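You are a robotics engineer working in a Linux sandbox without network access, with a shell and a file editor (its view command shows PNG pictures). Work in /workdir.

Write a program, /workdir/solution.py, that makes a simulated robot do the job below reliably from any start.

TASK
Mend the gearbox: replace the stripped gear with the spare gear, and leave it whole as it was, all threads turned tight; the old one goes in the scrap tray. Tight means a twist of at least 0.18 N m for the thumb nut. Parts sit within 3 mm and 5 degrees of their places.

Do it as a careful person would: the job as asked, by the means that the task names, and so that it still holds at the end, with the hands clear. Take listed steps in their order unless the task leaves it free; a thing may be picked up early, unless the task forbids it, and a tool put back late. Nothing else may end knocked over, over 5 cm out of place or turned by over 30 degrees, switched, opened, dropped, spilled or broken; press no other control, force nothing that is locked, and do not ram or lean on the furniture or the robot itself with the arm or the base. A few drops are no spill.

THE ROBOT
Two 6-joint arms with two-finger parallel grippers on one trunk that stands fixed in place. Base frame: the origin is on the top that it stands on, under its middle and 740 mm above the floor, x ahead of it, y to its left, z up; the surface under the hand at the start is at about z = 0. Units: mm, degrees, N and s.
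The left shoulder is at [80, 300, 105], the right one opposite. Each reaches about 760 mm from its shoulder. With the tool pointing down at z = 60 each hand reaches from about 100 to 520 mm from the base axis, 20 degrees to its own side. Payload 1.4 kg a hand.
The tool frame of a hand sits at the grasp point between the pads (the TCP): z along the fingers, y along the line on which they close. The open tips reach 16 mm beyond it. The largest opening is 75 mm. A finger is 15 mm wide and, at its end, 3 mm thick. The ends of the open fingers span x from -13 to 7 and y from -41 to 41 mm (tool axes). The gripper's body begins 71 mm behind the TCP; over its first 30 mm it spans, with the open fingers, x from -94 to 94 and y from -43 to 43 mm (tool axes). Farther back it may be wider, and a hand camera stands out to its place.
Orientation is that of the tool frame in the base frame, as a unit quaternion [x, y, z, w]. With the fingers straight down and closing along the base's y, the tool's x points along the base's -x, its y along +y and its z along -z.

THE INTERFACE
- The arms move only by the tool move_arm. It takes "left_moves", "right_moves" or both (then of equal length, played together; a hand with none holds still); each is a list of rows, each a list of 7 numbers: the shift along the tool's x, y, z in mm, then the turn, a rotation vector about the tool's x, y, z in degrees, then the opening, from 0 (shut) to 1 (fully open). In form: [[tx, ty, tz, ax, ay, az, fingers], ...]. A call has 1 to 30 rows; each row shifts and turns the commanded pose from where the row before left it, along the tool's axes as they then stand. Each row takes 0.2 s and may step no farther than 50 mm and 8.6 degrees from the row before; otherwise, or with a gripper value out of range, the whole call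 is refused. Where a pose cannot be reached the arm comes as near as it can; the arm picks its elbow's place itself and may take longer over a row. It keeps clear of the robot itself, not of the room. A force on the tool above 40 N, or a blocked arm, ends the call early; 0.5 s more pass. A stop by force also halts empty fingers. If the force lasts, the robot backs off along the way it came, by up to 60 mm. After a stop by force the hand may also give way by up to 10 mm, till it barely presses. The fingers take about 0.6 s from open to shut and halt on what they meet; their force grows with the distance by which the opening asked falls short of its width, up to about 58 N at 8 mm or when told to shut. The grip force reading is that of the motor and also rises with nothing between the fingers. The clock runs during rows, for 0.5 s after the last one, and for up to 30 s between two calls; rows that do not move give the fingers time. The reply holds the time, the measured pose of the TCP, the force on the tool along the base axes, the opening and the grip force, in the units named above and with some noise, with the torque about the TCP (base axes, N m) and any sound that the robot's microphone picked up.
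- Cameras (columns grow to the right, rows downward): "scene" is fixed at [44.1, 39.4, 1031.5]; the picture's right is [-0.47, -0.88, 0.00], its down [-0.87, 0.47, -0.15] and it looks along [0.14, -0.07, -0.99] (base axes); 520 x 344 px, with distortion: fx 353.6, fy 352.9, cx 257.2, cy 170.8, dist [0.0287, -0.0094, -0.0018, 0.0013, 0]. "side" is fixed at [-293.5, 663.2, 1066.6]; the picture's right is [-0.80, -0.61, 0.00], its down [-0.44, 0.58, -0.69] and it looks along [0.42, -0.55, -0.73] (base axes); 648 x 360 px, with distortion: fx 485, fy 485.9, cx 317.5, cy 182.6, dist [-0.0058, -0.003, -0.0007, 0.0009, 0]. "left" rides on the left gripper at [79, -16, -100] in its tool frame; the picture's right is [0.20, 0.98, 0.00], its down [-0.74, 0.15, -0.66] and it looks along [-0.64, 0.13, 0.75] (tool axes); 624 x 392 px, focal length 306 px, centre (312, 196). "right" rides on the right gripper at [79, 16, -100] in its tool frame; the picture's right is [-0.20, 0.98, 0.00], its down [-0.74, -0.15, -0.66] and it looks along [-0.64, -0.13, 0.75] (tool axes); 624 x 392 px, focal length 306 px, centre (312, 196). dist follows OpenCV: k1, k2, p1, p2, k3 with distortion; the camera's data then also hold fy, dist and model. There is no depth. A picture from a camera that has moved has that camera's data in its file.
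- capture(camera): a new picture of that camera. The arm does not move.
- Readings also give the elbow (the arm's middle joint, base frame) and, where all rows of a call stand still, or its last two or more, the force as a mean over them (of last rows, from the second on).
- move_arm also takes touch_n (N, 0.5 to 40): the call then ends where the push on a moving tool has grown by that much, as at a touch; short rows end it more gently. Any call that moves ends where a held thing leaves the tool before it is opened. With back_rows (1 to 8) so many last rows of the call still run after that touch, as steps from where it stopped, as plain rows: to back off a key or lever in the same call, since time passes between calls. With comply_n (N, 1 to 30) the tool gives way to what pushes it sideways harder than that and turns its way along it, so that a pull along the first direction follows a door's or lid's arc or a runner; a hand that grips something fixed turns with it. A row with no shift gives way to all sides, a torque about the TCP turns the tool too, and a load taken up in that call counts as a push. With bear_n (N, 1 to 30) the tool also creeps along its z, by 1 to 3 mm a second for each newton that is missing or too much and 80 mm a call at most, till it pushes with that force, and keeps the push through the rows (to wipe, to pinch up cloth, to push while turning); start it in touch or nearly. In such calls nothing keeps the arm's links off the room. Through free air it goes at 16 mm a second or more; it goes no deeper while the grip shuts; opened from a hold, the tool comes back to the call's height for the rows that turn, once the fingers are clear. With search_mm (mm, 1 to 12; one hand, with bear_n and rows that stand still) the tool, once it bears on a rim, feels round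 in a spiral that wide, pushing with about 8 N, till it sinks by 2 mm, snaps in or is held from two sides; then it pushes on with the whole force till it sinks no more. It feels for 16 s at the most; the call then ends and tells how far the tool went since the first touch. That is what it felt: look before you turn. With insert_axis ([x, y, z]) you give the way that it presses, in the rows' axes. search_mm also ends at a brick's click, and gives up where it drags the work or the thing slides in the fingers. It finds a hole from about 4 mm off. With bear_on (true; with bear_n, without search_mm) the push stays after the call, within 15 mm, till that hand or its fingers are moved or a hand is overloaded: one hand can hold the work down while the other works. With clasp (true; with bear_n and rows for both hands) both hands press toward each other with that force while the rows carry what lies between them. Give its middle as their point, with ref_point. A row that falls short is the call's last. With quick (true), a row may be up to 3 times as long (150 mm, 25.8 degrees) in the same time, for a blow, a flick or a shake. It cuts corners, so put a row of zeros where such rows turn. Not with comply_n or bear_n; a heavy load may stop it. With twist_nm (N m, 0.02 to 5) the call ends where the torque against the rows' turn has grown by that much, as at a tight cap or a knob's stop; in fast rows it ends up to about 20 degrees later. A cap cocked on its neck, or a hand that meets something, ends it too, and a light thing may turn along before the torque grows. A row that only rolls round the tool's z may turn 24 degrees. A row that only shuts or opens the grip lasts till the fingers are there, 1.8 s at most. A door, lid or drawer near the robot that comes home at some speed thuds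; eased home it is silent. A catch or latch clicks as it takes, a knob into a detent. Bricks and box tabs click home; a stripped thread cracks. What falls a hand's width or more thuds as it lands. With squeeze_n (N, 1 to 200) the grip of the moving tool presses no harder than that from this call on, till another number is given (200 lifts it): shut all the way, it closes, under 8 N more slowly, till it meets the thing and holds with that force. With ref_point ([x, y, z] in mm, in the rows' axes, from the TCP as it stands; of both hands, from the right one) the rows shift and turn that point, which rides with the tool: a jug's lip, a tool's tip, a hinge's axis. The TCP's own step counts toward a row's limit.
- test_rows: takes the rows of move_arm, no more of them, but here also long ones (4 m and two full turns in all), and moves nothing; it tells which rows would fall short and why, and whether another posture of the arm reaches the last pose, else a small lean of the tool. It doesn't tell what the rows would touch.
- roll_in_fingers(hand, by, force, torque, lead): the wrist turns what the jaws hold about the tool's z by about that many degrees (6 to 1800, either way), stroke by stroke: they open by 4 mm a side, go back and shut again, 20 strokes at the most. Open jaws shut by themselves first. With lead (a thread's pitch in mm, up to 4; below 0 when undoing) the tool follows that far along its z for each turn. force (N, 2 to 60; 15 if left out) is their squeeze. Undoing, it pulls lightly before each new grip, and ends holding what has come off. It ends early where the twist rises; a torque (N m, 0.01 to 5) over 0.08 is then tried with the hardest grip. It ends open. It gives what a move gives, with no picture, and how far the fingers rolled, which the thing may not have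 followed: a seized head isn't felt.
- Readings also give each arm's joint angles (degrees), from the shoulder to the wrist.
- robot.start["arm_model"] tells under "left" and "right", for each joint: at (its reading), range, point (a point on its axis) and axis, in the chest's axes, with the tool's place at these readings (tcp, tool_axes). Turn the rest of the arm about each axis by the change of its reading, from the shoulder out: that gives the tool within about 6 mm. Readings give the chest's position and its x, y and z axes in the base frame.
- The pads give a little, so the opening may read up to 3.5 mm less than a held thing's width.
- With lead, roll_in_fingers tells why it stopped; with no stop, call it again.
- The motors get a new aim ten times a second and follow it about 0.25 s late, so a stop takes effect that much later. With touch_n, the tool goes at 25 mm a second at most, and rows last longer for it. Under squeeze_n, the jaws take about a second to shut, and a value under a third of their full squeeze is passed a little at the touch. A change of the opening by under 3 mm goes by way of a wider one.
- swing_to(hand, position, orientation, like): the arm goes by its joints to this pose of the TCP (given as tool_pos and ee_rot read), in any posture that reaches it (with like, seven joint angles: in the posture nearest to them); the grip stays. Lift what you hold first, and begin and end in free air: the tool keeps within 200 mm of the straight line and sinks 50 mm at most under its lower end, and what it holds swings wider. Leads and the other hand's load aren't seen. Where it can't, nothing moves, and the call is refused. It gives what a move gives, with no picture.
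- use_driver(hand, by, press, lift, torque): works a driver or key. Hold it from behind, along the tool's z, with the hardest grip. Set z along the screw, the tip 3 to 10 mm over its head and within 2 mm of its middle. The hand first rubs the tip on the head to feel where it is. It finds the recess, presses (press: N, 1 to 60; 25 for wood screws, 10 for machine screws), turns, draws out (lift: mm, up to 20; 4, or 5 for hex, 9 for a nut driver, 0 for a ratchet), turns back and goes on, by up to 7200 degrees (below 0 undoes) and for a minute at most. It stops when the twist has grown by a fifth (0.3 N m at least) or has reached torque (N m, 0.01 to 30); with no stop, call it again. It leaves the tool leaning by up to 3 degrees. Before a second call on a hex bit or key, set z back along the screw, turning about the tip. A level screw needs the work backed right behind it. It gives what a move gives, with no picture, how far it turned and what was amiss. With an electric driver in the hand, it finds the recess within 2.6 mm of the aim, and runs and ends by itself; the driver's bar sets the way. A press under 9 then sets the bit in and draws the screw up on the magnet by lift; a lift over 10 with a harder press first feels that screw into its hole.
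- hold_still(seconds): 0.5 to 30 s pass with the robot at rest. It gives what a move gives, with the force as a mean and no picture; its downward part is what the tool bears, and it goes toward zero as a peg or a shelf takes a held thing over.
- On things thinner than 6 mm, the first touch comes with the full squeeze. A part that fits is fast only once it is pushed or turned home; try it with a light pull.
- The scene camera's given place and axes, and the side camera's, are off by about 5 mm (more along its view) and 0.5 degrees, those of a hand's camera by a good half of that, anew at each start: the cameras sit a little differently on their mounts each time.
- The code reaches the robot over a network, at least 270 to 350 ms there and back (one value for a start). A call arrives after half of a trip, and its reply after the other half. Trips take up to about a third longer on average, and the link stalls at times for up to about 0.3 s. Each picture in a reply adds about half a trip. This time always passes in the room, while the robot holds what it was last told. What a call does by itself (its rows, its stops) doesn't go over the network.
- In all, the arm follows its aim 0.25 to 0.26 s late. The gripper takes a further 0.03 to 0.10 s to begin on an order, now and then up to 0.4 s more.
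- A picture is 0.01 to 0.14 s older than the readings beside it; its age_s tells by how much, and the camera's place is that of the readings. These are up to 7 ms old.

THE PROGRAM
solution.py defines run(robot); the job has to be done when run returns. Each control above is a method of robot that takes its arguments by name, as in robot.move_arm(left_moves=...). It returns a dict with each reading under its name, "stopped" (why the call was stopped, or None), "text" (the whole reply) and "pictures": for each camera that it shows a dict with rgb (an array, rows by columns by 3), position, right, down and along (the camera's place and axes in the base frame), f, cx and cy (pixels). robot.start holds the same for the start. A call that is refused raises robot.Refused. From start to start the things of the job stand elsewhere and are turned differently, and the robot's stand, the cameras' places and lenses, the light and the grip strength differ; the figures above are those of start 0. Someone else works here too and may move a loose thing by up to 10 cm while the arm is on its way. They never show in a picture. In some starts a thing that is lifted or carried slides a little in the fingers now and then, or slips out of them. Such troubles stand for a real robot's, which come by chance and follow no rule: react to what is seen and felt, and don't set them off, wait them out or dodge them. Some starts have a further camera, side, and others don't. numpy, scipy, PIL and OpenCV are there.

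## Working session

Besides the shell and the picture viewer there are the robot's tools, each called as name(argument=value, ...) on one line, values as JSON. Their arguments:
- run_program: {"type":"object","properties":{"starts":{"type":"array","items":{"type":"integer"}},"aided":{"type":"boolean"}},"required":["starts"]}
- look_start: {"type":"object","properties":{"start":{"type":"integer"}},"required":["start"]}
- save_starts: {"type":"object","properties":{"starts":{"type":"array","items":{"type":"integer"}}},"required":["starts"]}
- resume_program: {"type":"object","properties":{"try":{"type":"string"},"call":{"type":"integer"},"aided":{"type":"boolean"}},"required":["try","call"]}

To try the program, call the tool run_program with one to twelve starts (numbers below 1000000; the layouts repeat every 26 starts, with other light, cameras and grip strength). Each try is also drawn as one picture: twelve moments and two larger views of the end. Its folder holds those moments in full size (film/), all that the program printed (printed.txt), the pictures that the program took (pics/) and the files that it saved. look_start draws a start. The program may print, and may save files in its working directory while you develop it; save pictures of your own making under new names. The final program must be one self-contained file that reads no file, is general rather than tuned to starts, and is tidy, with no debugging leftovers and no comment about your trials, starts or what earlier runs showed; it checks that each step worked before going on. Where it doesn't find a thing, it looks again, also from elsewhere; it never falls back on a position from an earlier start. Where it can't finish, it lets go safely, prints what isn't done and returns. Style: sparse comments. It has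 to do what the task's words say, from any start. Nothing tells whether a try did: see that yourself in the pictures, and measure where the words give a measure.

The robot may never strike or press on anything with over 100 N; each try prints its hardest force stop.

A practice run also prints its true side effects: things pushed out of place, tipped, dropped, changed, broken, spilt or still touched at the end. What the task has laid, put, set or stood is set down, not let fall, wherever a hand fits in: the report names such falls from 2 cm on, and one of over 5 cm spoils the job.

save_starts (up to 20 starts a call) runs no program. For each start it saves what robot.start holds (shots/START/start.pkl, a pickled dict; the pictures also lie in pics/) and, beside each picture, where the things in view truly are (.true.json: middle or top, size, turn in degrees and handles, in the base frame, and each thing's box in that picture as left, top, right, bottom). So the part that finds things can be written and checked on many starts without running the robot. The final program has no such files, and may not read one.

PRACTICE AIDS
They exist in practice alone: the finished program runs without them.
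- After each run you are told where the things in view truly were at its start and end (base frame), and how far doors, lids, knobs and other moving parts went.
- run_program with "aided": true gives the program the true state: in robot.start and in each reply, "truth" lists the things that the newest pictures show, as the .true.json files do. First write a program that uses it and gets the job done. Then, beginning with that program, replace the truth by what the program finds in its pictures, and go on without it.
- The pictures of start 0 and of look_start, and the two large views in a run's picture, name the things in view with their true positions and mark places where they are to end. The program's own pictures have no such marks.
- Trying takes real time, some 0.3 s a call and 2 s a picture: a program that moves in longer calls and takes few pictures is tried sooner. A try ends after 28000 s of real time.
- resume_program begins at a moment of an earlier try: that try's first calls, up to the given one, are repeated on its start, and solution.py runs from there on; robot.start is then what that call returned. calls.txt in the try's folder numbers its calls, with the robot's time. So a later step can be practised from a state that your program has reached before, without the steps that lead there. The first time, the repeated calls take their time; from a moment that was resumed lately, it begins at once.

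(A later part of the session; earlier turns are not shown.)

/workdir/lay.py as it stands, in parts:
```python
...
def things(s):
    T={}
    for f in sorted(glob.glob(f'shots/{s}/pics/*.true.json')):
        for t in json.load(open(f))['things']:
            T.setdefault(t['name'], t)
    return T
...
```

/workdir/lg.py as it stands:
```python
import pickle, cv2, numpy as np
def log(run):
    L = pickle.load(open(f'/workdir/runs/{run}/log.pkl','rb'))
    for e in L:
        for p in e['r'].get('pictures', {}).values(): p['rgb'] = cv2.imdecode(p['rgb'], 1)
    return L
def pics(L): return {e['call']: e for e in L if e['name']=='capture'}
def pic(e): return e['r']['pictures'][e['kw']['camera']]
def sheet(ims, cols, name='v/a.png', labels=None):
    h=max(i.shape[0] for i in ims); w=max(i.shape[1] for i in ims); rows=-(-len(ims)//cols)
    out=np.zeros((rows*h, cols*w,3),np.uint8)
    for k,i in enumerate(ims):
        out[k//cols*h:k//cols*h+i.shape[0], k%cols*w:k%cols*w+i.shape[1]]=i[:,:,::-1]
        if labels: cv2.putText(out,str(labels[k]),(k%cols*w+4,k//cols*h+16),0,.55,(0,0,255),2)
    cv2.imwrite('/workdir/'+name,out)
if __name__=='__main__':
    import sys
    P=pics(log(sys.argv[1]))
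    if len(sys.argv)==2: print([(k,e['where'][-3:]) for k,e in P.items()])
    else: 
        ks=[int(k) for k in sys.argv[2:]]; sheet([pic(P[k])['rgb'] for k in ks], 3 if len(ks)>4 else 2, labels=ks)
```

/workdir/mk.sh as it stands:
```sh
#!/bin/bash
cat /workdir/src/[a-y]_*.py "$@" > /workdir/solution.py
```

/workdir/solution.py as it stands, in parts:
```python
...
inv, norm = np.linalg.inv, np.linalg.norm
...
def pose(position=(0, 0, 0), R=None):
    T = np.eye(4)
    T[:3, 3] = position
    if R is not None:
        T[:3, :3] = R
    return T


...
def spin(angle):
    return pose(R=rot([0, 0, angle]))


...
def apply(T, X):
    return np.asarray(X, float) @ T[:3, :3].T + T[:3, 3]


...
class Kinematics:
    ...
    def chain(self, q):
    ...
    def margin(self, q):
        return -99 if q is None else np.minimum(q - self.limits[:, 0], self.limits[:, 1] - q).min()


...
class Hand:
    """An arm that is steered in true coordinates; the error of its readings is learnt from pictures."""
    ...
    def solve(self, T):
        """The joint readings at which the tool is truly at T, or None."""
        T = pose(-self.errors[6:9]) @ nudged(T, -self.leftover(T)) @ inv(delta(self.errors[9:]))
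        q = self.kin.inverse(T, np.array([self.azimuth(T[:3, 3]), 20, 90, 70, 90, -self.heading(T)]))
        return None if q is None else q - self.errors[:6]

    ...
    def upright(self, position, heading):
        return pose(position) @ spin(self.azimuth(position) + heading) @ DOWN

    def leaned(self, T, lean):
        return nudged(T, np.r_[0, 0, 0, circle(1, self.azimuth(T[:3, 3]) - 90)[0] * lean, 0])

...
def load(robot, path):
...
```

run_program(starts=[1,2,3,4,5,6,7,8,9,10,11,12], aided=true)

```text
start 1: the program ran to its end; ended at 45 s after 21 calls; force stops 0; side effects: none; picture: runs/013_start1/film.png
truly, at the start (base frame, mm): motor pinion middle [299.0, -115.0, 61.0], turned -45.0 degrees; output gear middle [349.0, -166.0, 66.0], turned -45.0 degrees; spare gear middle [352.0, -379.0, 14.0], turned -124.0 degrees; bearing plate middle [330.0, -146.0, 87.0], turned -45.0 degrees; thumb nut middle [279.0, -95.0, 92.0], turned -45.0 degrees; thumb nut middle [381.0, -197.0, 92.0], turned -45.0 degrees; stripped gear middle [323.0, -139.0, 66.0], turned -45.0 degrees; scrap top [161.0, -19.0, 4.0], turned -104.0 degrees; gearbox leaflet middle [485.0, 14.0, 133.0], turned -48.0 degrees; scrap tray middle [161.0, -19.0, 14.0], turned -104.0 degrees
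truly, at the end (base frame, mm): motor pinion middle [299.0, -115.0, 61.0], turned -45.0 degrees; output gear middle [349.0, -166.0, 66.0], turned -45.0 degrees; spare gear middle [352.0, -379.0, 14.0], turned -124.0 degrees; bearing plate middle [330.0, -146.0, 87.0], turned -45.0 degrees; thumb nut middle [279.0, -95.0, 92.0], turned -45.0 degrees; thumb nut middle [381.0, -197.0, 92.0], turned -45.0 degrees; stripped gear middle [323.0, -139.0, 66.0], turned -45.0 degrees; scrap top [161.0, -19.0, 4.0], turned -104.0 degrees; scrap tray middle [161.0, -19.0, 14.0], turned -104.0 degrees; gearbox leaflet middle [485.0, 14.0, 133.0], turned -48.0 degrees
[1 2s]   !! ['the left forearm leant on something, up to 19 N', 'stopped in row 8 (left hand): the arm was blocked; the commanded pose is now the measured one']
[5 6s] mount True [ 75.63  12.06 -95.34]
[8 13s] sight 0.92 343 [-1.75  2.   -0.18  1.18 -0.53 -1.09]
[10 19s] sight 0.93 200 [-0.31 -1.39 -1.25 -0.88  0.36 -0.15]
[12 26s] sight 0.95 260 [-0.02  1.84  1.73  0.07  0.04  0.19]

start 2: the program ran to its end; ended at 14 s after 8 calls; force stops 0; side effects: none; picture: runs/013_start2/film.png
truly, at the start (base frame, mm): motor pinion middle [380.0, 196.0, 61.0], turned -135.0 degrees; output gear middle [329.0, 146.0, 66.0], turned -135.0 degrees; spare gear middle [163.0, 73.0, 14.0], turned 96.0 degrees; bearing plate middle [349.0, 165.0, 87.0], turned -135.0 degrees; thumb nut middle [400.0, 216.0, 92.0], turned -135.0 degrees; thumb nut middle [298.0, 114.0, 92.0], turned -135.0 degrees; stripped gear middle [356.0, 172.0, 66.0], turned -135.0 degrees; scrap top [540.0, 256.0, 4.0], turned -117.0 degrees; box of circlips middle [362.0, -345.0, 37.0], turned -137.0 degrees; box of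 motor brushes middle [273.0, -446.0, 37.0], turned -132.0 degrees; scrap tray middle [540.0, 256.0, 14.0], turned -117.0 degrees; gearbox leaflet middle [552.0, -19.0, 133.0], turned -128.0 degrees
truly, at the end (base frame, mm): motor pinion middle [380.0, 196.0, 61.0], turned -135.0 degrees; output gear middle [329.0, 146.0, 66.0], turned -135.0 degrees; spare gear middle [163.0, 73.0, 14.0], turned 96.0 degrees; bearing plate middle [349.0, 165.0, 87.0], turned -135.0 degrees; thumb nut middle [400.0, 216.0, 92.0], turned -135.0 degrees; thumb nut middle [298.0, 114.0, 92.0], turned -135.0 degrees; stripped gear middle [356.0, 172.0, 66.0], turned -135.0 degrees; scrap top [540.0, 256.0, 4.0], turned -117.0 degrees; box of circlips middle [362.0, -345.0, 37.0], turned -137.0 degrees; box of motor brushes middle [273.0, -446.0, 37.0], turned -132.0 degrees; scrap tray middle [540.0, 256.0, 14.0], turned -117.0 degrees; gearbox leaflet middle [552.0, -19.0, 133.0], turned -128.0 degrees
[2 6s]   !! ['the right forearm leant on something, up to 11 N', 'stopped in row 7 (right hand): the arm was blocked; the commanded pose is now the measured one']
[5 6s] mount True [  80.19  -15.1  -101.7 ]
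[8 13s] sight 0.93 361 [-0.23  4.81 -1.46 -0.03  3.05  0.31]
[8 13s] TROUBLE the left arm does not reach [307. 137. 145.]

start 3: the program ran to its end; ended at 13 s after 8 calls; force stops 0; side effects: none; picture: runs/013_start3/film.png
truly, at the start (base frame, mm): motor pinion middle [380.0, 196.0, 61.0], turned -135.0 degrees; output gear middle [329.0, 146.0, 66.0], turned -135.0 degrees; spare gear middle [257.0, 362.0, 14.0], turned 164.0 degrees; bearing plate middle [349.0, 165.0, 87.0], turned -135.0 degrees; thumb nut middle [400.0, 216.0, 92.0], turned -135.0 degrees; thumb nut middle [298.0, 114.0, 92.0], turned -135.0 degrees; stripped gear middle [356.0, 172.0, 66.0], turned -135.0 degrees; scrap top [487.0, 332.0, 4.0], turned 121.0 degrees; scrap tray middle [487.0, 332.0, 14.0], turned 121.0 degrees; box of circlips middle [362.0, -345.0, 37.0], turned -137.0 degrees; box of motor brushes middle [273.0, -446.0, 37.0], turned -132.0 degrees; gearbox leaflet middle [621.0, 69.0, 133.0], turned -121.0 degrees
truly, at the end (base frame, mm): motor pinion middle [380.0, 196.0, 61.0], turned -135.0 degrees; output gear middle [329.0, 146.0, 66.0], turned -135.0 degrees; spare gear middle [257.0, 362.0, 14.0], turned 164.0 degrees; bearing plate middle [349.0, 165.0, 87.0], turned -135.0 degrees; thumb nut middle [400.0, 216.0, 92.0], turned -135.0 degrees; thumb nut middle [298.0, 114.0, 92.0], turned -135.0 degrees; stripped gear middle [356.0, 172.0, 66.0], turned -135.0 degrees; scrap top [487.0, 332.0, 4.0], turned 121.0 degrees; box of circlips middle [362.0, -345.0, 37.0], turned -137.0 degrees; box of motor brushes middle [273.0, -446.0, 37.0], turned -132.0 degrees; scrap tray middle [487.0, 332.0, 14.0], turned 121.0 degrees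; gearbox leaflet middle [621.0, 69.0, 133.0], turned -121.0 degrees
[2 6s]   !! ['the right forearm leant on something, up to 21 N', 'stopped in row 8 (right hand): the arm was blocked (forearm on something outside); the commanded pose is now the measured one']
[5 6s] mount True [  80.35  -15.17 -102.06]
[8 12s] sight 0.92 337 [-1.16 -6.3  -1.41  1.82 -3.12  1.22]
[8 12s] TROUBLE the left arm does not reach [307. 137. 145.]

start 4: the program ran to its end; ended at 47 s after 22 calls; force stops 0; side effects: none; picture: runs/013_start4/film.png
truly, at the start (base frame, mm): motor pinion middle [230.0, -93.0, 61.0], turned -90.0 degrees; output gear middle [230.0, -164.0, 66.0], turned -90.0 degrees; spare gear middle [311.0, -361.0, 14.0], turned -127.0 degrees; bearing plate middle [230.0, -137.0, 87.0], turned -90.0 degrees; thumb nut middle [230.0, -65.0, 92.0], turned -90.0 degrees; thumb nut middle [230.0, -209.0, 92.0], turned -90.0 degrees; stripped gear middle [230.0, -126.0, 66.0], turned -90.0 degrees; scrap top [103.0, 126.0, 4.0], turned -63.0 degrees; box of circlips middle [600.0, -488.0, 37.0], turned -92.0 degrees; gearbox leaflet middle [537.0, -24.0, 133.0], turned -86.0 degrees; scrap tray middle [103.0, 126.0, 14.0], turned -63.0 degrees; box of motor brushes middle [608.0, -623.0, 37.0], turned -87.0 degrees; cross screwdriver middle [340.0, 699.0, 101.0], turned -90.0 degrees
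truly, at the end (base frame, mm): motor pinion middle [230.0, -93.0, 61.0], turned -90.0 degrees; output gear middle [230.0, -164.0, 66.0], turned -90.0 degrees; spare gear middle [311.0, -361.0, 14.0], turned -127.0 degrees; bearing plate middle [230.0, -137.0, 87.0], turned -90.0 degrees; thumb nut middle [230.0, -65.0, 92.0], turned -90.0 degrees; thumb nut middle [230.0, -209.0, 92.0], turned -90.0 degrees; stripped gear middle [230.0, -126.0, 66.0], turned -90.0 degrees; scrap top [103.0, 126.0, 4.0], turned -63.0 degrees; scrap tray middle [103.0, 126.0, 14.0], turned -63.0 degrees; cross screwdriver middle [340.0, 699.0, 101.0], turned -90.0 degrees; tool block middle [340.0, 740.0, 35.0], turned -90.0 degrees; electric cross screwdriver middle [339.0, 782.0, 159.0], turned -90.0 degrees; gearbox leaflet middle [537.0, -24.0, 133.0], turned -86.0 degrees
[5 8s] mount True [ 77.86  19.05 -95.  ]
[8 15s] sight 0.91 327 [ 3.46 -7.9   0.14 -0.35  3.75 -0.62]
[10 20s] sight 0.93 283 [ 2.1   0.96  0.69 -0.46  0.05 -0.32]
[13 29s] sight 0.85 188 [ 1.34  4.34  2.01 -0.24  0.33  0.15]

start 5: the program ran to its end; ended at 14 s after 8 calls; force stops 0; side effects: none; picture: runs/013_start5/film.png
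truly, at the start (base frame, mm): output gear middle [259.0, 75.0, 66.0], turned -135.0 degrees; spare gear middle [148.0, -54.0, 14.0], turned 60.0 degrees; bearing plate middle [278.0, 94.0, 87.0], turned -135.0 degrees; thumb nut middle [329.0, 145.0, 92.0], turned -135.0 degrees; thumb nut middle [227.0, 43.0, 92.0], turned -135.0 degrees; stripped gear middle [285.0, 102.0, 66.0], turned -135.0 degrees; scrap top [386.0, 307.0, 4.0], turned -165.0 degrees; scrap tray middle [386.0, 307.0, 14.0], turned -165.0 degrees; box of circlips middle [292.0, -415.0, 37.0], turned -137.0 degrees; gearbox leaflet middle [576.0, -18.0, 133.0], turned -147.0 degrees; box of motor brushes middle [202.0, -517.0, 37.0], turned -132.0 degrees
truly, at the end (base frame, mm): motor pinion middle [309.0, 125.0, 61.0], turned -135.0 degrees; output gear middle [259.0, 75.0, 66.0], turned -135.0 degrees; spare gear middle [148.0, -54.0, 14.0], turned 60.0 degrees; bearing plate middle [278.0, 94.0, 87.0], turned -135.0 degrees; thumb nut middle [329.0, 145.0, 92.0], turned -135.0 degrees; thumb nut middle [227.0, 43.0, 92.0], turned -135.0 degrees; stripped gear middle [285.0, 102.0, 66.0], turned -135.0 degrees; scrap top [386.0, 307.0, 4.0], turned -165.0 degrees; box of circlips middle [292.0, -415.0, 37.0], turned -137.0 degrees; scrap tray middle [386.0, 307.0, 14.0], turned -165.0 degrees; box of motor brushes middle [202.0, -517.0, 37.0], turned -132.0 degrees; gearbox leaflet middle [576.0, -18.0, 133.0], turned -147.0 degrees
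[2 6s]   !! ['the right forearm leant on something, up to 23 N', 'stopped in row 8 (right hand): the arm was blocked; the commanded pose is now the measured one']
[5 6s] mount True [ 77.67 -16.82 -98.42]
[8 13s] sight 0.93 370 [ 4.51 11.46  0.87 -0.72  5.32  0.74]
[8 13s] TROUBLE the left arm does not reach [236.  66. 145.]

start 6: the program ran to its end; ended at 14 s after 8 calls; force stops 0; side effects: none; picture: runs/013_start6/film.png
truly, at the start (base frame, mm): motor pinion middle [380.0, 196.0, 61.0], turned -135.0 degrees; output gear middle [329.0, 146.0, 66.0], turned -135.0 degrees; spare gear middle [140.0, 87.0, 14.0], turned 175.0 degrees; bearing plate middle [349.0, 165.0, 87.0], turned -135.0 degrees; thumb nut middle [400.0, 216.0, 92.0], turned -135.0 degrees; thumb nut middle [298.0, 114.0, 92.0], turned -135.0 degrees; stripped gear middle [356.0, 172.0, 66.0], turned -135.0 degrees; scrap top [420.0, 448.0, 4.0], turned -160.0 degrees; box of circlips middle [362.0, -345.0, 37.0], turned -137.0 degrees; scrap tray middle [420.0, 448.0, 14.0], turned -160.0 degrees; box of motor brushes middle [273.0, -446.0, 37.0], turned -132.0 degrees; gearbox leaflet middle [599.0, 41.0, 133.0], turned -148.0 degrees
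truly, at the end (base frame, mm): motor pinion middle [380.0, 196.0, 61.0], turned -135.0 degrees; output gear middle [329.0, 146.0, 66.0], turned -135.0 degrees; spare gear middle [140.0, 87.0, 14.0], turned 175.0 degrees; bearing plate middle [349.0, 165.0, 87.0], turned -135.0 degrees; thumb nut middle [400.0, 216.0, 92.0], turned -135.0 degrees; thumb nut middle [298.0, 114.0, 92.0], turned -135.0 degrees; stripped gear middle [356.0, 172.0, 66.0], turned -135.0 degrees; scrap top [420.0, 448.0, 4.0], turned -160.0 degrees; box of circlips middle [362.0, -345.0, 37.0], turned -137.0 degrees; box of motor brushes middle [273.0, -446.0, 37.0], turned -132.0 degrees; gearbox leaflet middle [599.0, 41.0, 133.0], turned -148.0 degrees; scrap tray middle [420.0, 448.0, 14.0], turned -160.0 degrees
[2 6s]   !! ['the right forearm leant on something, up to 12 N', 'stopped in row 8 (right hand): the arm was blocked; the commanded pose is now the measured one']
[5 6s] mount True [ 78.02 -14.41 -99.08]
[8 13s] sight 0.92 317 [-1.25 -3.31 -1.18  0.08 -1.16 -2.57]
[8 13s] TROUBLE the left arm does not reach [307. 137. 145.]

start 7: the program ran to its end; ended at 48 s after 21 calls; force stops 0; side effects: none; picture: runs/013_start7/film.png
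truly, at the start (base frame, mm): motor pinion middle [280.0, -43.0, 61.0], turned -90.0 degrees; output gear middle [280.0, -114.0, 66.0], turned -90.0 degrees; spare gear middle [174.0, -381.0, 14.0], turned -156.0 degrees; bearing plate middle [280.0, -87.0, 87.0], turned -90.0 degrees; thumb nut middle [280.0, -15.0, 92.0], turned -90.0 degrees; thumb nut middle [280.0, -159.0, 92.0], turned -90.0 degrees; stripped gear middle [280.0, -76.0, 66.0], turned -90.0 degrees; scrap top [197.0, 184.0, 4.0], turned -63.0 degrees; scrap tray middle [197.0, 184.0, 14.0], turned -63.0 degrees; gearbox leaflet middle [585.0, -80.0, 133.0], turned -84.0 degrees; box of circlips middle [650.0, -438.0, 37.0], turned -92.0 degrees; box of motor brushes middle [658.0, -573.0, 37.0], turned -87.0 degrees
truly, at the end (base frame, mm): motor pinion middle [280.0, -43.0, 61.0], turned -90.0 degrees; output gear middle [280.0, -114.0, 66.0], turned -90.0 degrees; spare gear middle [174.0, -381.0, 14.0], turned -156.0 degrees; bearing plate middle [280.0, -87.0, 87.0], turned -90.0 degrees; thumb nut middle [280.0, -15.0, 92.0], turned -90.0 degrees; thumb nut middle [280.0, -159.0, 92.0], turned -90.0 degrees; stripped gear middle [280.0, -76.0, 66.0], turned -90.0 degrees; scrap top [197.0, 184.0, 4.0], turned -63.0 degrees; scrap tray middle [197.0, 184.0, 14.0], turned -63.0 degrees; gearbox leaflet middle [585.0, -80.0, 133.0], turned -84.0 degrees
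[5 8s] mount True [ 75.35  14.84 -96.89]
[8 15s] sight 0.93 377 [-0.77 10.33 -0.13 -1.96 -1.57  2.52]
[10 20s] sight 0.92 279 [-0.59 -0.18 -2.   -0.16  0.07 -0.08]
[12 28s] sight 0.77 175 [-0.55  1.48  1.18  0.46  0.31 -0.03]

start 8: the program ran to its end; ended at 47 s after 21 calls; force stops 0; side effects: none; picture: runs/013_start8/film.png
truly, at the start (base frame, mm): motor pinion middle [330.0, -43.0, 61.0], turned -90.0 degrees; output gear middle [330.0, -114.0, 66.0], turned -90.0 degrees; spare gear middle [277.0, -395.0, 14.0], turned -88.0 degrees; bearing plate middle [330.0, -87.0, 87.0], turned -90.0 degrees; thumb nut middle [330.0, -15.0, 92.0], turned -90.0 degrees; thumb nut middle [330.0, -159.0, 92.0], turned -90.0 degrees; stripped gear middle [330.0, -76.0, 66.0], turned -90.0 degrees; scrap top [276.0, 221.0, 4.0], turned -123.0 degrees; scrap tray middle [276.0, 221.0, 14.0], turned -123.0 degrees; gearbox leaflet middle [550.0, 42.0, 133.0], turned -92.0 degrees; box of circlips middle [700.0, -438.0, 37.0], turned -92.0 degrees; box of motor brushes middle [708.0, -573.0, 37.0], turned -87.0 degrees
truly, at the end (base frame, mm): motor pinion middle [330.0, -43.0, 61.0], turned -90.0 degrees; output gear middle [330.0, -114.0, 66.0], turned -90.0 degrees; spare gear middle [277.0, -395.0, 14.0], turned -88.0 degrees; bearing plate middle [330.0, -87.0, 87.0], turned -90.0 degrees; thumb nut middle [330.0, -15.0, 92.0], turned -90.0 degrees; thumb nut middle [330.0, -159.0, 92.0], turned -90.0 degrees; stripped gear middle [330.0, -76.0, 66.0], turned -90.0 degrees; scrap top [276.0, 221.0, 4.0], turned -123.0 degrees; scrap tray middle [276.0, 221.0, 14.0], turned -123.0 degrees; cross screwdriver middle [440.0, 749.0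, 101.0], turned -90.0 degrees; gearbox leaflet middle [550.0, 42.0, 133.0], turned -92.0 degrees; tool block middle [440.0, 790.0, 35.0], turned -90.0 degrees; electric cross screwdriver middle [439.0, 832.0, 159.0], turned -90.0 degrees
[5 7s] mount True [ 80.43  14.47 -98.17]
[8 14s] sight 0.94 345 [-2.06  8.95  0.45  0.74 -2.27  1.11]
[10 20s] sight 0.91 270 [-1.05 -0.66 -2.27 -0.38 -0.31 -0.19]
[12 27s] sight 0.85 197 [0.   1.45 1.79 0.21 0.25 0.1 ]

start 9: the program ran to its end; ended at 14 s after 8 calls; force stops 0; side effects: none; picture: runs/013_start9/film.png
truly, at the start (base frame, mm): motor pinion middle [309.0, 125.0, 61.0], turned -135.0 degrees; output gear middle [259.0, 75.0, 66.0], turned -135.0 degrees; spare gear middle [400.0, 180.0, 14.0], turned -44.0 degrees; bearing plate middle [278.0, 94.0, 87.0], turned -135.0 degrees; thumb nut middle [329.0, 145.0, 92.0], turned -135.0 degrees; thumb nut middle [227.0, 43.0, 92.0], turned -135.0 degrees; stripped gear middle [285.0, 102.0, 66.0], turned -135.0 degrees; scrap top [469.0, 311.0, 4.0], turned -148.0 degrees; scrap tray middle [469.0, 311.0, 14.0], turned -148.0 degrees; box of circlips middle [292.0, -415.0, 37.0], turned -137.0 degrees; gearbox leaflet middle [516.0, -29.0, 133.0], turned -154.0 degrees; box of motor brushes middle [202.0, -517.0, 37.0], turned -132.0 degrees
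truly, at the end (base frame, mm): motor pinion middle [309.0, 125.0, 61.0], turned -135.0 degrees; output gear middle [259.0, 75.0, 66.0], turned -135.0 degrees; spare gear middle [400.0, 180.0, 14.0], turned -44.0 degrees; bearing plate middle [278.0, 94.0, 87.0], turned -135.0 degrees; thumb nut middle [329.0, 145.0, 92.0], turned -135.0 degrees; thumb nut middle [227.0, 43.0, 92.0], turned -135.0 degrees; stripped gear middle [285.0, 102.0, 66.0], turned -135.0 degrees; scrap top [469.0, 311.0, 4.0], turned -148.0 degrees; box of circlips middle [292.0, -415.0, 37.0], turned -137.0 degrees; gearbox leaflet middle [516.0, -29.0, 133.0], turned -154.0 degrees; box of motor brushes middle [202.0, -517.0, 37.0], turned -132.0 degrees; scrap tray middle [469.0, 311.0, 14.0], turned -148.0 degrees
[2 6s]   !! ['the right forearm leant on something, up to 22 N', 'stopped in row 7 (right hand): the arm was blocked; the commanded pose is now the measured one']
[5 6s] mount True [  80.81  -14.73 -104.48]
[8 13s] sight 0.94 409 [-0.23 -7.88 -1.78  1.41 -1.33 -2.76]
[8 13s] TROUBLE the left arm does not reach [236.  66. 145.]

start 10: the program ran to its end; ended at 14 s after 8 calls; force stops 0; side effects: none; picture: runs/013_start10/film.png
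truly, at the start (base frame, mm): output gear middle [259.0, 75.0, 66.0], turned -135.0 degrees; spare gear middle [259.0, -58.0, 14.0], turned 159.0 degrees; bearing plate middle [278.0, 94.0, 87.0], turned -135.0 degrees; thumb nut middle [329.0, 145.0, 92.0], turned -135.0 degrees; thumb nut middle [227.0, 43.0, 92.0], turned -135.0 degrees; stripped gear middle [285.0, 102.0, 66.0], turned -135.0 degrees; scrap top [428.0, 224.0, 4.0], turned 153.0 degrees; scrap tray middle [428.0, 224.0, 14.0], turned 153.0 degrees; box of circlips middle [292.0, -415.0, 37.0], turned -137.0 degrees; box of motor brushes middle [202.0, -517.0, 37.0], turned -132.0 degrees; gearbox leaflet middle [554.0, -50.0, 133.0], turned -126.0 degrees
truly, at the end (base frame, mm): motor pinion middle [309.0, 125.0, 61.0], turned -135.0 degrees; output gear middle [259.0, 75.0, 66.0], turned -135.0 degrees; spare gear middle [259.0, -58.0, 14.0], turned 159.0 degrees; bearing plate middle [278.0, 94.0, 87.0], turned -135.0 degrees; thumb nut middle [329.0, 145.0, 92.0], turned -135.0 degrees; thumb nut middle [227.0, 43.0, 92.0], turned -135.0 degrees; stripped gear middle [285.0, 102.0, 66.0], turned -135.0 degrees; scrap top [428.0, 224.0, 4.0], turned 153.0 degrees; box of circlips middle [292.0, -415.0, 37.0], turned -137.0 degrees; box of motor brushes middle [202.0, -517.0, 37.0], turned -132.0 degrees; scrap tray middle [428.0, 224.0, 14.0], turned 153.0 degrees; gearbox leaflet middle [554.0, -50.0, 133.0], turned -126.0 degrees
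[2 6s]   !! ['the right forearm leant on something, up to 29 N', 'stopped in row 8 (right hand): the arm was blocked (forearm on something outside); the commanded pose is now the measured one']
[5 6s] mount True [  78.    -18.13 -100.42]
[8 14s] sight 0.92 386 [ 1.71  3.38 -1.08  1.02  1.83 -1.34]
[8 14s] TROUBLE the left arm does not reach [236.  66. 145.]

start 11: the program ran to its end; ended at 45 s after 22 calls; force stops 0; side effects: none; picture: runs/013_start11/film.png
truly, at the start (base frame, mm): motor pinion middle [330.0, -193.0, 61.0], turned -90.0 degrees; output gear middle [330.0, -264.0, 66.0], turned -90.0 degrees; spare gear middle [272.0, -370.0, 14.0], turned -169.0 degrees; bearing plate middle [330.0, -237.0, 87.0], turned -90.0 degrees; thumb nut middle [330.0, -165.0, 92.0], turned -90.0 degrees; thumb nut middle [330.0, -309.0, 92.0], turned -90.0 degrees; stripped gear middle [330.0, -226.0, 66.0], turned -90.0 degrees; scrap top [179.0, -71.0, 4.0], turned -59.0 degrees; gearbox leaflet middle [546.0, -207.0, 133.0], turned -95.0 degrees; scrap tray middle [179.0, -71.0, 14.0], turned -59.0 degrees; tool block middle [440.0, 640.0, 35.0], turned -90.0 degrees; box of circlips middle [700.0, -588.0, 37.0], turned -92.0 degrees
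truly, at the end (base frame, mm): motor pinion middle [330.0, -193.0, 61.0], turned -90.0 degrees; output gear middle [330.0, -264.0, 66.0], turned -90.0 degrees; spare gear middle [272.0, -370.0, 14.0], turned -169.0 degrees; bearing plate middle [330.0, -237.0, 87.0], turned -90.0 degrees; thumb nut middle [330.0, -165.0, 92.0], turned -90.0 degrees; thumb nut middle [330.0, -309.0, 92.0], turned -90.0 degrees; stripped gear middle [330.0, -226.0, 66.0], turned -90.0 degrees; scrap top [179.0, -71.0, 4.0], turned -59.0 degrees; scrap tray middle [179.0, -71.0, 14.0], turned -59.0 degrees; tool block middle [440.0, 640.0, 35.0], turned -90.0 degrees; gearbox leaflet middle [546.0, -207.0, 133.0], turned -95.0 degrees
[5 8s] mount True [  82.23   15.82 -101.7 ]
[8 14s] sight 0.93 400 [-0.45 -3.86 -1.32  0.27  2.99 -1.8 ]
[10 19s] sight 0.96 255 [ 2.7  -1.03  1.19 -0.15  0.   -0.2 ]
[13 28s] sight 0.92 202 [1.02 3.18 0.37 0.09 0.22 0.  ]

start 12: the program ran to its end; ended at 42 s after 21 calls; force stops 0; side effects: none; picture: runs/013_start12/film.png
truly, at the start (base frame, mm): motor pinion middle [330.0, -43.0, 61.0], turned -90.0 degrees; output gear middle [330.0, -114.0, 66.0], turned -90.0 degrees; spare gear middle [218.0, -222.0, 14.0], turned 74.0 degrees; bearing plate middle [330.0, -87.0, 87.0], turned -90.0 degrees; thumb nut middle [330.0, -15.0, 92.0], turned -90.0 degrees; thumb nut middle [330.0, -159.0, 92.0], turned -90.0 degrees; stripped gear middle [330.0, -76.0, 66.0], turned -90.0 degrees; scrap top [361.0, 195.0, 4.0], turned -75.0 degrees; scrap tray middle [361.0, 195.0, 14.0], turned -75.0 degrees; gearbox leaflet middle [533.0, -133.0, 133.0], turned -82.0 degrees; box of circlips middle [700.0, -438.0, 37.0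], turned -92.0 degrees; box of motor brushes middle [708.0, -573.0, 37.0], turned -87.0 degrees
truly, at the end (base frame, mm): motor pinion middle [330.0, -43.0, 61.0], turned -90.0 degrees; output gear middle [330.0, -114.0, 66.0], turned -90.0 degrees; spare gear middle [218.0, -222.0, 14.0], turned 74.0 degrees; bearing plate middle [330.0, -87.0, 87.0], turned -90.0 degrees; thumb nut middle [330.0, -15.0, 92.0], turned -90.0 degrees; thumb nut middle [330.0, -159.0, 92.0], turned -90.0 degrees; stripped gear middle [330.0, -76.0, 66.0], turned -90.0 degrees; scrap top [361.0, 195.0, 4.0], turned -75.0 degrees; scrap tray middle [361.0, 195.0, 14.0], turned -75.0 degrees; gearbox leaflet middle [533.0, -133.0, 133.0], turned -82.0 degrees; cross screwdriver middle [440.0, 749.0, 101.0], turned -90.0 degrees; track roller middle [260.0, 830.0, 12.0], turned -90.0 degrees; track roller middle [325.0, 835.0, 12.0], turned -90.0 degrees; tool block middle [440.0, 790.0, 35.0], turned -90.0 degrees
[5 8s] mount True [ 78.2   15.86 -97.17]
[8 15s] sight 0.91 330 [-0.6  -0.02 -0.17  0.71  0.61 -0.35]
[10 20s] sight 0.94 281 [-0.17 -0.21 -0.42 -0.49 -0.22 -0.05]
[12 27s] sight 0.84 193 [1.15 1.19 0.66 0.3  0.11 0.29]
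```

```bash
cd /workdir && python3 -c "
from lg import *
ims=[];lab=[]
for s in (1,2,3,5,9,10):
    P=pics(log(f'013_start{s}'))
    for k,e in P.items():
        if e['kw']['camera'] in('scene','side') and k<6: ims.append(pic(e)['rgb']); lab.append((s,e['kw']['camera']))
sheet(ims,3,labels=lab)
"
```

```text
(no output)
```

View /workdir/v/a.png

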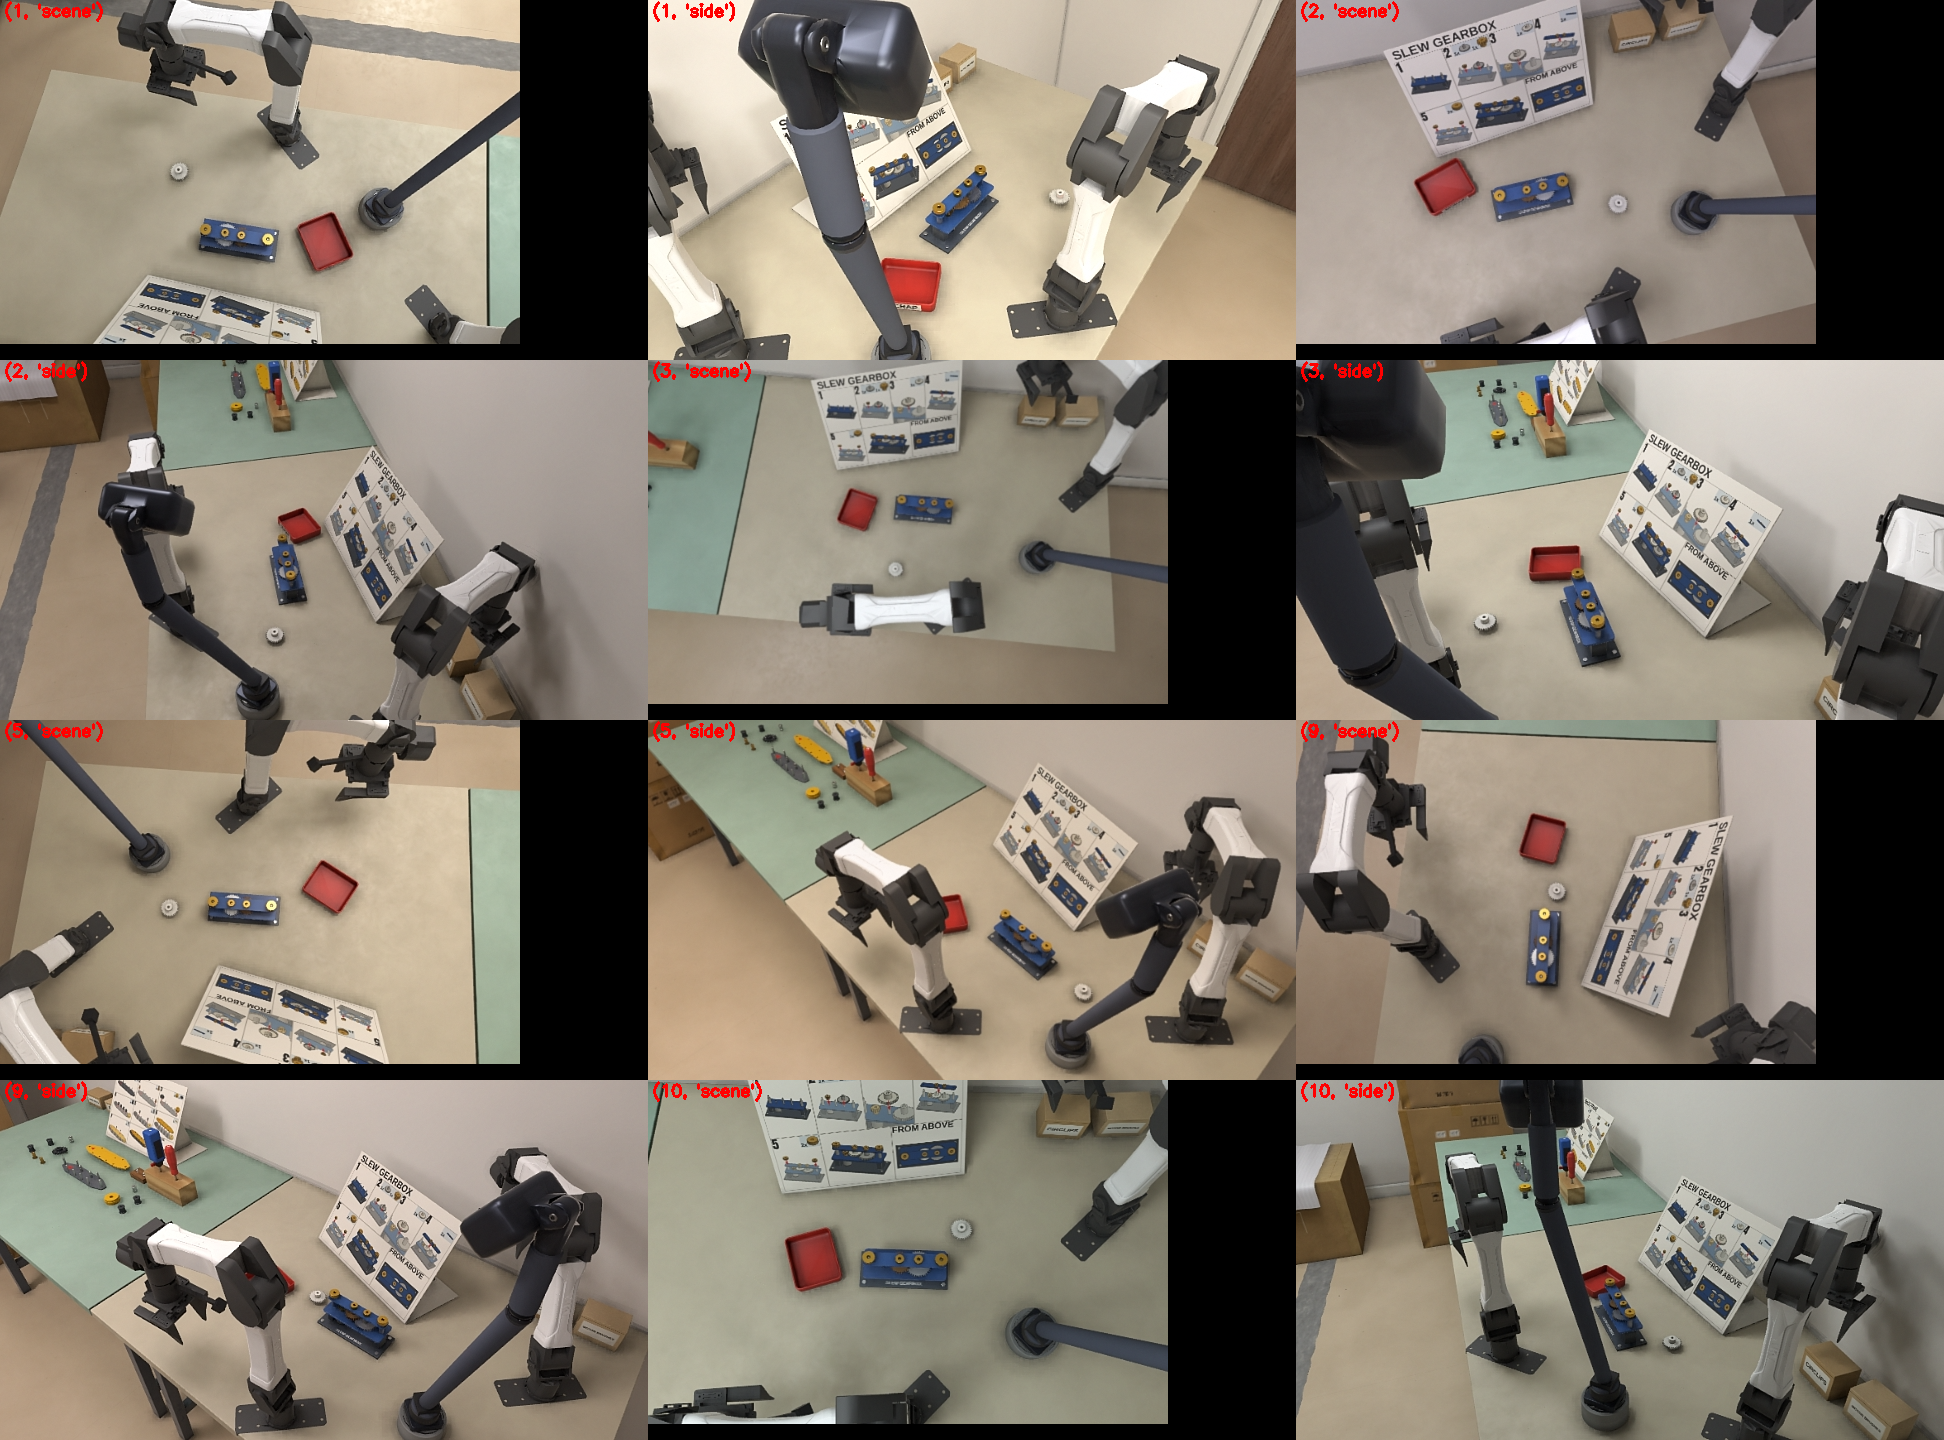

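```bash
cd /workdir && ./mk.sh && cat > t1.py <<'EOF'
import pickle, numpy as np
from solution import *
from lay import things
np.set_printoptions(precision=1, suppress=True, linewidth=200)
for s in range(26):
    st = pickle.load(open(f'shots/{s}/start.pkl','rb')); T = things(s)
    if s+26<40:
        for k,v in things(s+26).items(): T.setdefault(k,v)
    B = pose([*T['bearing plate']['centre'][:2],0])@spin(T['bearing plate']['yaw'])
    f = lambda p: apply(inv(B), np.r_[p[:2],0])[:2].round()
    print(s, st['left_tool_pos'], st['right_tool_pos'], 'Lb', f([60,300]), 'Rb', f([60,-300]), 'Lt', f(st['left_tool_pos']), 'Rt', f(st['right_tool_pos']), 'sp', f(T['spare gear']['centre']), 'tr', f(T['scrap tray']['centre']), 'lf', f(T['gearbox leaflet']['centre']), 'side' in st['pictures'])
class R: start = pickle.load(open('shots/2/start.pkl','rb'))
for side in ('left','right'):
    h = Hand(R, side); print(h.kin.limits.T, h.kin.zero, h.base)
    for r in (110,130,150,180):
        for z in (145,170):
            T = h.upright(np.r_[h.base+[r,0],z],0); q = h.solve(T); print(r,z,q, h.kin.margin(q), h.kin.chain(q)[2][2:,[0,2]].ravel())
EOF
python3 t1.py
```

```text
0 [397.2, 296.8, 109.7] [397.9, -297.0, 117.4] Lb [-437. -220.] Rb [ 163. -220.] Lt [-434.  117.] Rt [160. 118.] sp [154. -12.] tr [-270. -135.] lf [-100.  240.] True
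1 [303.4, 296.9, 142.2] [397.1, -296.6, 117.9] Lb [-506.  124.] Rb [ -82. -300.] Lt [-332.  294.] Rt [154. -59.] sp [ 180. -149.] tr [-209.  -30.] lf [ -4. 223.] True
2 [398.8, 296.3, 111.4] [306.5, -297.0, 123.8] Lb [ 109. -300.] Rb [533. 124.] Lt [-128.  -58.] Rt [357. 297.] sp [197. -66.] tr [-199.   71.] lf [-13. 274.] True
3 [394.2, 297.0, 112.8] [387.8, -220.6, 118.7] Lb [ 109. -300.] Rb [533. 124.] Lt [-125.  -61.] Rt [245. 300.] sp [ -74. -204.] tr [-216.  -21.] lf [-124.  260.] True
4 [397.8, 296.8, 111.6] [398.9, -296.4, 119.1] Lb [-437. -170.] Rb [ 163. -170.] Lt [-434.  168.] Rt [159. 169.] sp [224.  81.] tr [-263. -127.] lf [-113.  307.] True
5 [398.6, 296.4, 103.3] [388.8, -220.1, 123.8] Lb [   8. -300.] Rb [433. 124.] Lt [-228.  -58.] Rt [144. 300.] sp [197.  13.] tr [-227.  -74.] lf [-132.  290.] True
6 [396.5, 296.5, 110.5] [386.2, -221.1, 119.5] Lb [ 109. -300.] Rb [533. 124.] Lt [-127.  -59.] Rt [247. 299.] sp [203. -93.] tr [-250. -150.] lf [-89. 264.] True
7 [397.4, 296.8, 112.8] [394.2, -296.8, 121.1] Lb [-387. -220.] Rb [ 213. -220.] Lt [-384.  117.] Rt [210. 114.] sp [ 294. -106.] tr [-271.  -83.] lf [ -7. 305.] True
8 [397.3, 296.4, 114.2] [396.1, -296.6, 122.4] Lb [-387. -270.] Rb [ 213. -270.] Lt [-383.   67.] Rt [210.  66.] sp [308. -53.] tr [-308.  -54.] lf [-129.  220.] True
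9 [395.6, 296.6, 109.2] [387.9, -220.5, 117.4] Lb [   8. -300.] Rb [433. 124.] Lt [-226.  -60.] Rt [145. 300.] sp [-147.   25.] tr [-288.  -18.] lf [-81. 255.] True
10 [397.6, 296.3, 115.3] [306.0, -297.1, 123.4] Lb [   8. -300.] Rb [433. 124.] Lt [-228.  -58.] Rt [257. 296.] sp [121.  94.] tr [-198.   14.] lf [-93. 297.] True
11 [397.3, 297.2, 109.7] [398.3, -296.5, 117.5] Lb [-537. -270.] Rb [  63. -270.] Lt [-534.   67.] Rt [59. 68.] sp [133. -58.] tr [-166. -151.] lf [-30. 216.] True
12 [397.8, 296.5, 109.9] [397.4, -297.0, 118.1] Lb [-387. -270.] Rb [ 213. -270.] Lt [-384.   68.] Rt [210.  67.] sp [ 135. -112.] tr [-282.   31.] lf [ 46. 203.] True
13 [306.8, 297.1, 179.1] [397.6, -296.9, 118.3] Lb [-506.  124.] Rb [ -82. -300.] Lt [-330.  297.] Rt [155. -59.] sp [-109. -133.] tr [-216.  -11.] lf [-64. 279.] True
14 [397.3, 296.7, 116.2] [305.5, -297.5, 124.5] Lb [ 109. -300.] Rb [533. 124.] Lt [-127.  -59.] Rt [358. 296.] sp [262.  28.] tr [-209.   74.] lf [ -7. 301.] True
15 [398.5, 296.8, 117.8] [304.3, -296.9, 125.4] Lb [ 109. -300.] Rb [533. 124.] Lt [-128.  -58.] Rt [358. 295.] sp [ 182. -124.] tr [-228.  -21.] lf [-11. 259.] True
16 [397.1, 296.8, 117.0] [304.7, -297.1, 124.9] Lb [   8. -300.] Rb [433. 124.] Lt [-228.  -59.] Rt [258. 295.] sp [ 17. -95.] tr [-199. -122.] lf [-113.  228.] True
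17 [307.6, 297.4, 179.8] [395.1, -296.9, 120.3] Lb [-556.  175.] Rb [-132. -250.] Lt [-380.  348.] Rt [103. -10.] sp [ 119. -229.] tr [-199.  -34.] lf [-98. 249.] True
18 [397.5, 296.8, 114.4] [388.5, -220.4, 122.5] Lb [ 109. -300.] Rb [533. 124.] Lt [-127.  -59.] Rt [245. 300.] sp [187.  40.] tr [-221.  -80.] lf [  3. 235.] True
19 [394.7, 297.0, 113.4] [397.8, -296.6, 117.4] Lb [-537. -270.] Rb [  63. -270.] Lt [-534.   65.] Rt [60. 68.] sp [19. 84.] tr [-153. -153.] lf [ -4. 232.] True
20 [397.6, 296.5, 109.0] [398.5, -296.6, 117.2] Lb [-387. -270.] Rb [ 213. -270.] Lt [-384.   68.] Rt [210.  68.] sp [190. -39.] tr [-273.    3.] lf [-125.  238.] True
21 [397.2, 296.8, 109.4] [388.5, -220.2, 117.5] Lb [ 109. -300.] Rb [533. 124.] Lt [-127.  -59.] Rt [244. 300.] sp [158. 104.] tr [-232.  -51.] lf [-73. 282.] True
22 [397.6, 297.0, 110.0] [387.3, -221.2, 118.8] Lb [ 109. -300.] Rb [533. 124.] Lt [-128.  -59.] Rt [246. 300.] sp [ 252. -185.] tr [-178.   13.] lf [-80. 269.] True
23 [398.2, 296.5, 113.6] [396.3, -296.8, 122.6] Lb [-387. -220.] Rb [ 213. -220.] Lt [-384.  118.] Rt [210. 116.] sp [302. -51.] tr [-287.   13.] lf [-100.  279.] True
24 [397.4, 296.5, 109.7] [396.8, -296.5, 118.3] Lb [-387. -220.] Rb [ 213. -220.] Lt [-384.  117.] Rt [210. 117.] sp [190.  -7.] tr [-281.   95.] lf [ 26. 338.] True
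25 [303.2, 300.2, 144.9] [397.7, -296.8, 117.4] Lb [-506.  124.] Rb [ -82. -300.] Lt [-334.  297.] Rt [155. -59.] sp [  43. -234.] tr [-210.  -18.] lf [-47. 204.] True
[[-148.  -88.    2.  -88.    2. -118.]
 [ 173.  118.  175.   88.  178.  118.]] [ 0.4 25.9 76.  79.3 89.8  0.4] [ 60.1 299.9]
110 145 [ -0.  -25.7 119.8  85.9  90.   -0. ] 2.0612830392020953 [-34.6 342.8 214.  385.3 253.6 311.3 214.1 276. ]
110 170 [ -0.  -24.6 113.3  91.2  90.   -0. ] -3.2115459930638224 [-29.7 345.1 214.  410.3 253.6 336.3 214.1 301. ]
130 145 [ -0.  -21.3 117.2  84.1  90.   -0. ] 3.9375953820706684 [-15.9 350.9 234.  385.3 273.6 311.3 234.1 276. ]
130 170 [ -0.  -20.3 110.8  89.5  90.   -0. ] -1.4589214917528324 [-11.5 352.6 234.  410.3 273.6 336.3 234.1 301. ]
150 145 [ -0.  -16.9 114.4  82.5  90.   -0. ] 5.458958324069826 [  3.3 357.6 254.  385.3 293.6 311.3 254.1 276. ]
150 170 [ -0. -16. 108.  88.  90.  -0.] -0.03433136352606425 [  7.1 358.7 254.  410.3 293.6 336.3 254.1 301. ]
180 145 [ -0.  -10.4 109.4  80.9  90.   -0. ] 7.082225505701459 [ 32.6 364.7 284.  385.3 323.6 311.3 284.1 276. ]
180 170 [ -0.   -9.6 103.1  86.5  90.   -0. ] 1.4824969306557847 [ 35.8 365.3 284.  410.3 323.6 336.3 284.1 301. ]
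[[-148.  -88.    2.  -88.    2. -118.]
 [ 173.  118.  175.   88.  178.  118.]] [ 0.5  5.3 99.6 76.5 89.8  0.4] [  60.1 -300.1]
110 145 [  0.  -25.7 119.8  85.9  90.    0. ] 2.080375558780773 [-34.5 342.8 214.1 385.3 253.6 311.2 214.1 275.9]
110 170 [  0.  -24.6 113.4  91.2  90.    0. ] -3.1931852642433824 [-29.6 345.2 214.1 410.3 253.6 336.2 214.1 300.9]
130 145 [  0.  -21.3 117.3  84.   90.    0. ] 3.9551425597717156 [-15.8 351.  234.1 385.3 273.6 311.2 234.1 275.9]
130 170 [  0.  -20.3 110.9  89.4  90.    0. ] -1.4419239136951632 [-11.5 352.6 234.1 410.3 273.6 336.2 234.1 300.9]
150 145 [  0.  -16.9 114.4  82.5  90.    0. ] 5.474918405361194 [  3.4 357.6 254.1 385.3 293.6 311.2 254.1 275.9]
150 170 [  0. -16. 108.  88.  90.   0.] -0.01874589240584612 [  7.2 358.7 254.1 410.3 293.6 336.2 254.1 300.9]
180 145 [  0.  -10.3 109.4  80.9  90.    0. ] 7.0957783202615445 [ 32.7 364.7 284.1 385.3 323.6 311.2 284.1 275.9]
180 170 [  0.   -9.6 103.1  86.5  90.    0. ] 1.4959112063599918 [ 35.9 365.3 284.1 410.3 323.6 336.2 284.1 300.9]
```

```bash
cd /workdir && cat > t1.py <<'EOF'
import pickle, numpy as np
from solution import *
np.set_printoptions(precision=1, suppress=True, linewidth=200)
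class R: start = pickle.load(open('shots/2/start.pkl','rb'))
h = Hand(R, 'left')
for hd in (-80,0,80):
  for lean in (0,4,10):
    T = h.leaned(h.upright(np.array([307,137,145.]),hd),lean); print(hd,lean,h.solve(T))
print(h.kin.points, h.kin.axes, h.kin.tool)
EOF
python3 t1.py; python3 -c "
from lg import *
L=log('013_start2')
for e in L: print(e['call'], e['name'], e['where'][-4:], e['r'].get('left_joint angles'))
"
```

```text
-80 0 [ 41.5   7.6  91.9  80.5  90.  288.1]
-80 4 [ 41.9   4.   96.   76.1  90.6 288.4]
-80 10 [ 42.4  -1.5 102.   69.6  91.6 288.8]
0 0 [33.4 15.1 82.9 82.  90.  -0. ]
0 4 [33.4 11.3 87.  77.7 90.  -0. ]
0 10 [33.4  5.7 93.2 71.1 90.  -0. ]
80 0 [25.3  7.6 91.9 80.5 90.  71.9]
80 4 [25.   3.9 96.  76.1 89.4 71.6]
80 10 [ 24.4  -1.5 102.   69.5  88.5  71.2]
[[ 60.1 299.9  64.1]
 [ 80.1 299.7 105. ]
 [195.4 298.8 342.5]
 [447.5 296.9 350.9]
 [485.6 296.6 276.1]
 [445.4 296.8 241.6]] [[ 0.  0. -1.]
 [ 0.  1.  0.]
 [ 0.  1.  0.]
 [ 0.  1.  0.]
 [ 1. -0. -0.]
 [ 0.  0.  1.]] [[ -1.    0.   -0.  398.8]
 [  0.    1.   -0.  296.2]
 [  0.   -0.   -1.  111.5]
 [  0.    0.    0.    1. ]]
1 move_arm ['travel', 'move', 'through', 'play'] [-49.9, 1.0, 0.0, 98.1, 81.2, 90.0, -0.1]
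2 move_arm ['travel', 'move', 'through', 'play'] [-49.8, 1.0, 0.0, 98.1, 81.3, 90.1, -0.1]
3 capture ['_run_module_as_main', '_run_code', '<module>', 'run'] None
4 capture ['_run_module_as_main', '_run_code', '<module>', 'run'] None
5 capture ['_run_code', '<module>', 'run', 'find_mount'] None
6 capture ['_run_code', '<module>', 'run', 'look'] None
7 move_arm ['travel', 'move', 'through', 'play'] [24.1, 18.1, 0.0, 78.6, 83.1, 89.7, 0.1]
8 capture ['calibrate', 'g', 'sight', 'look'] None
```

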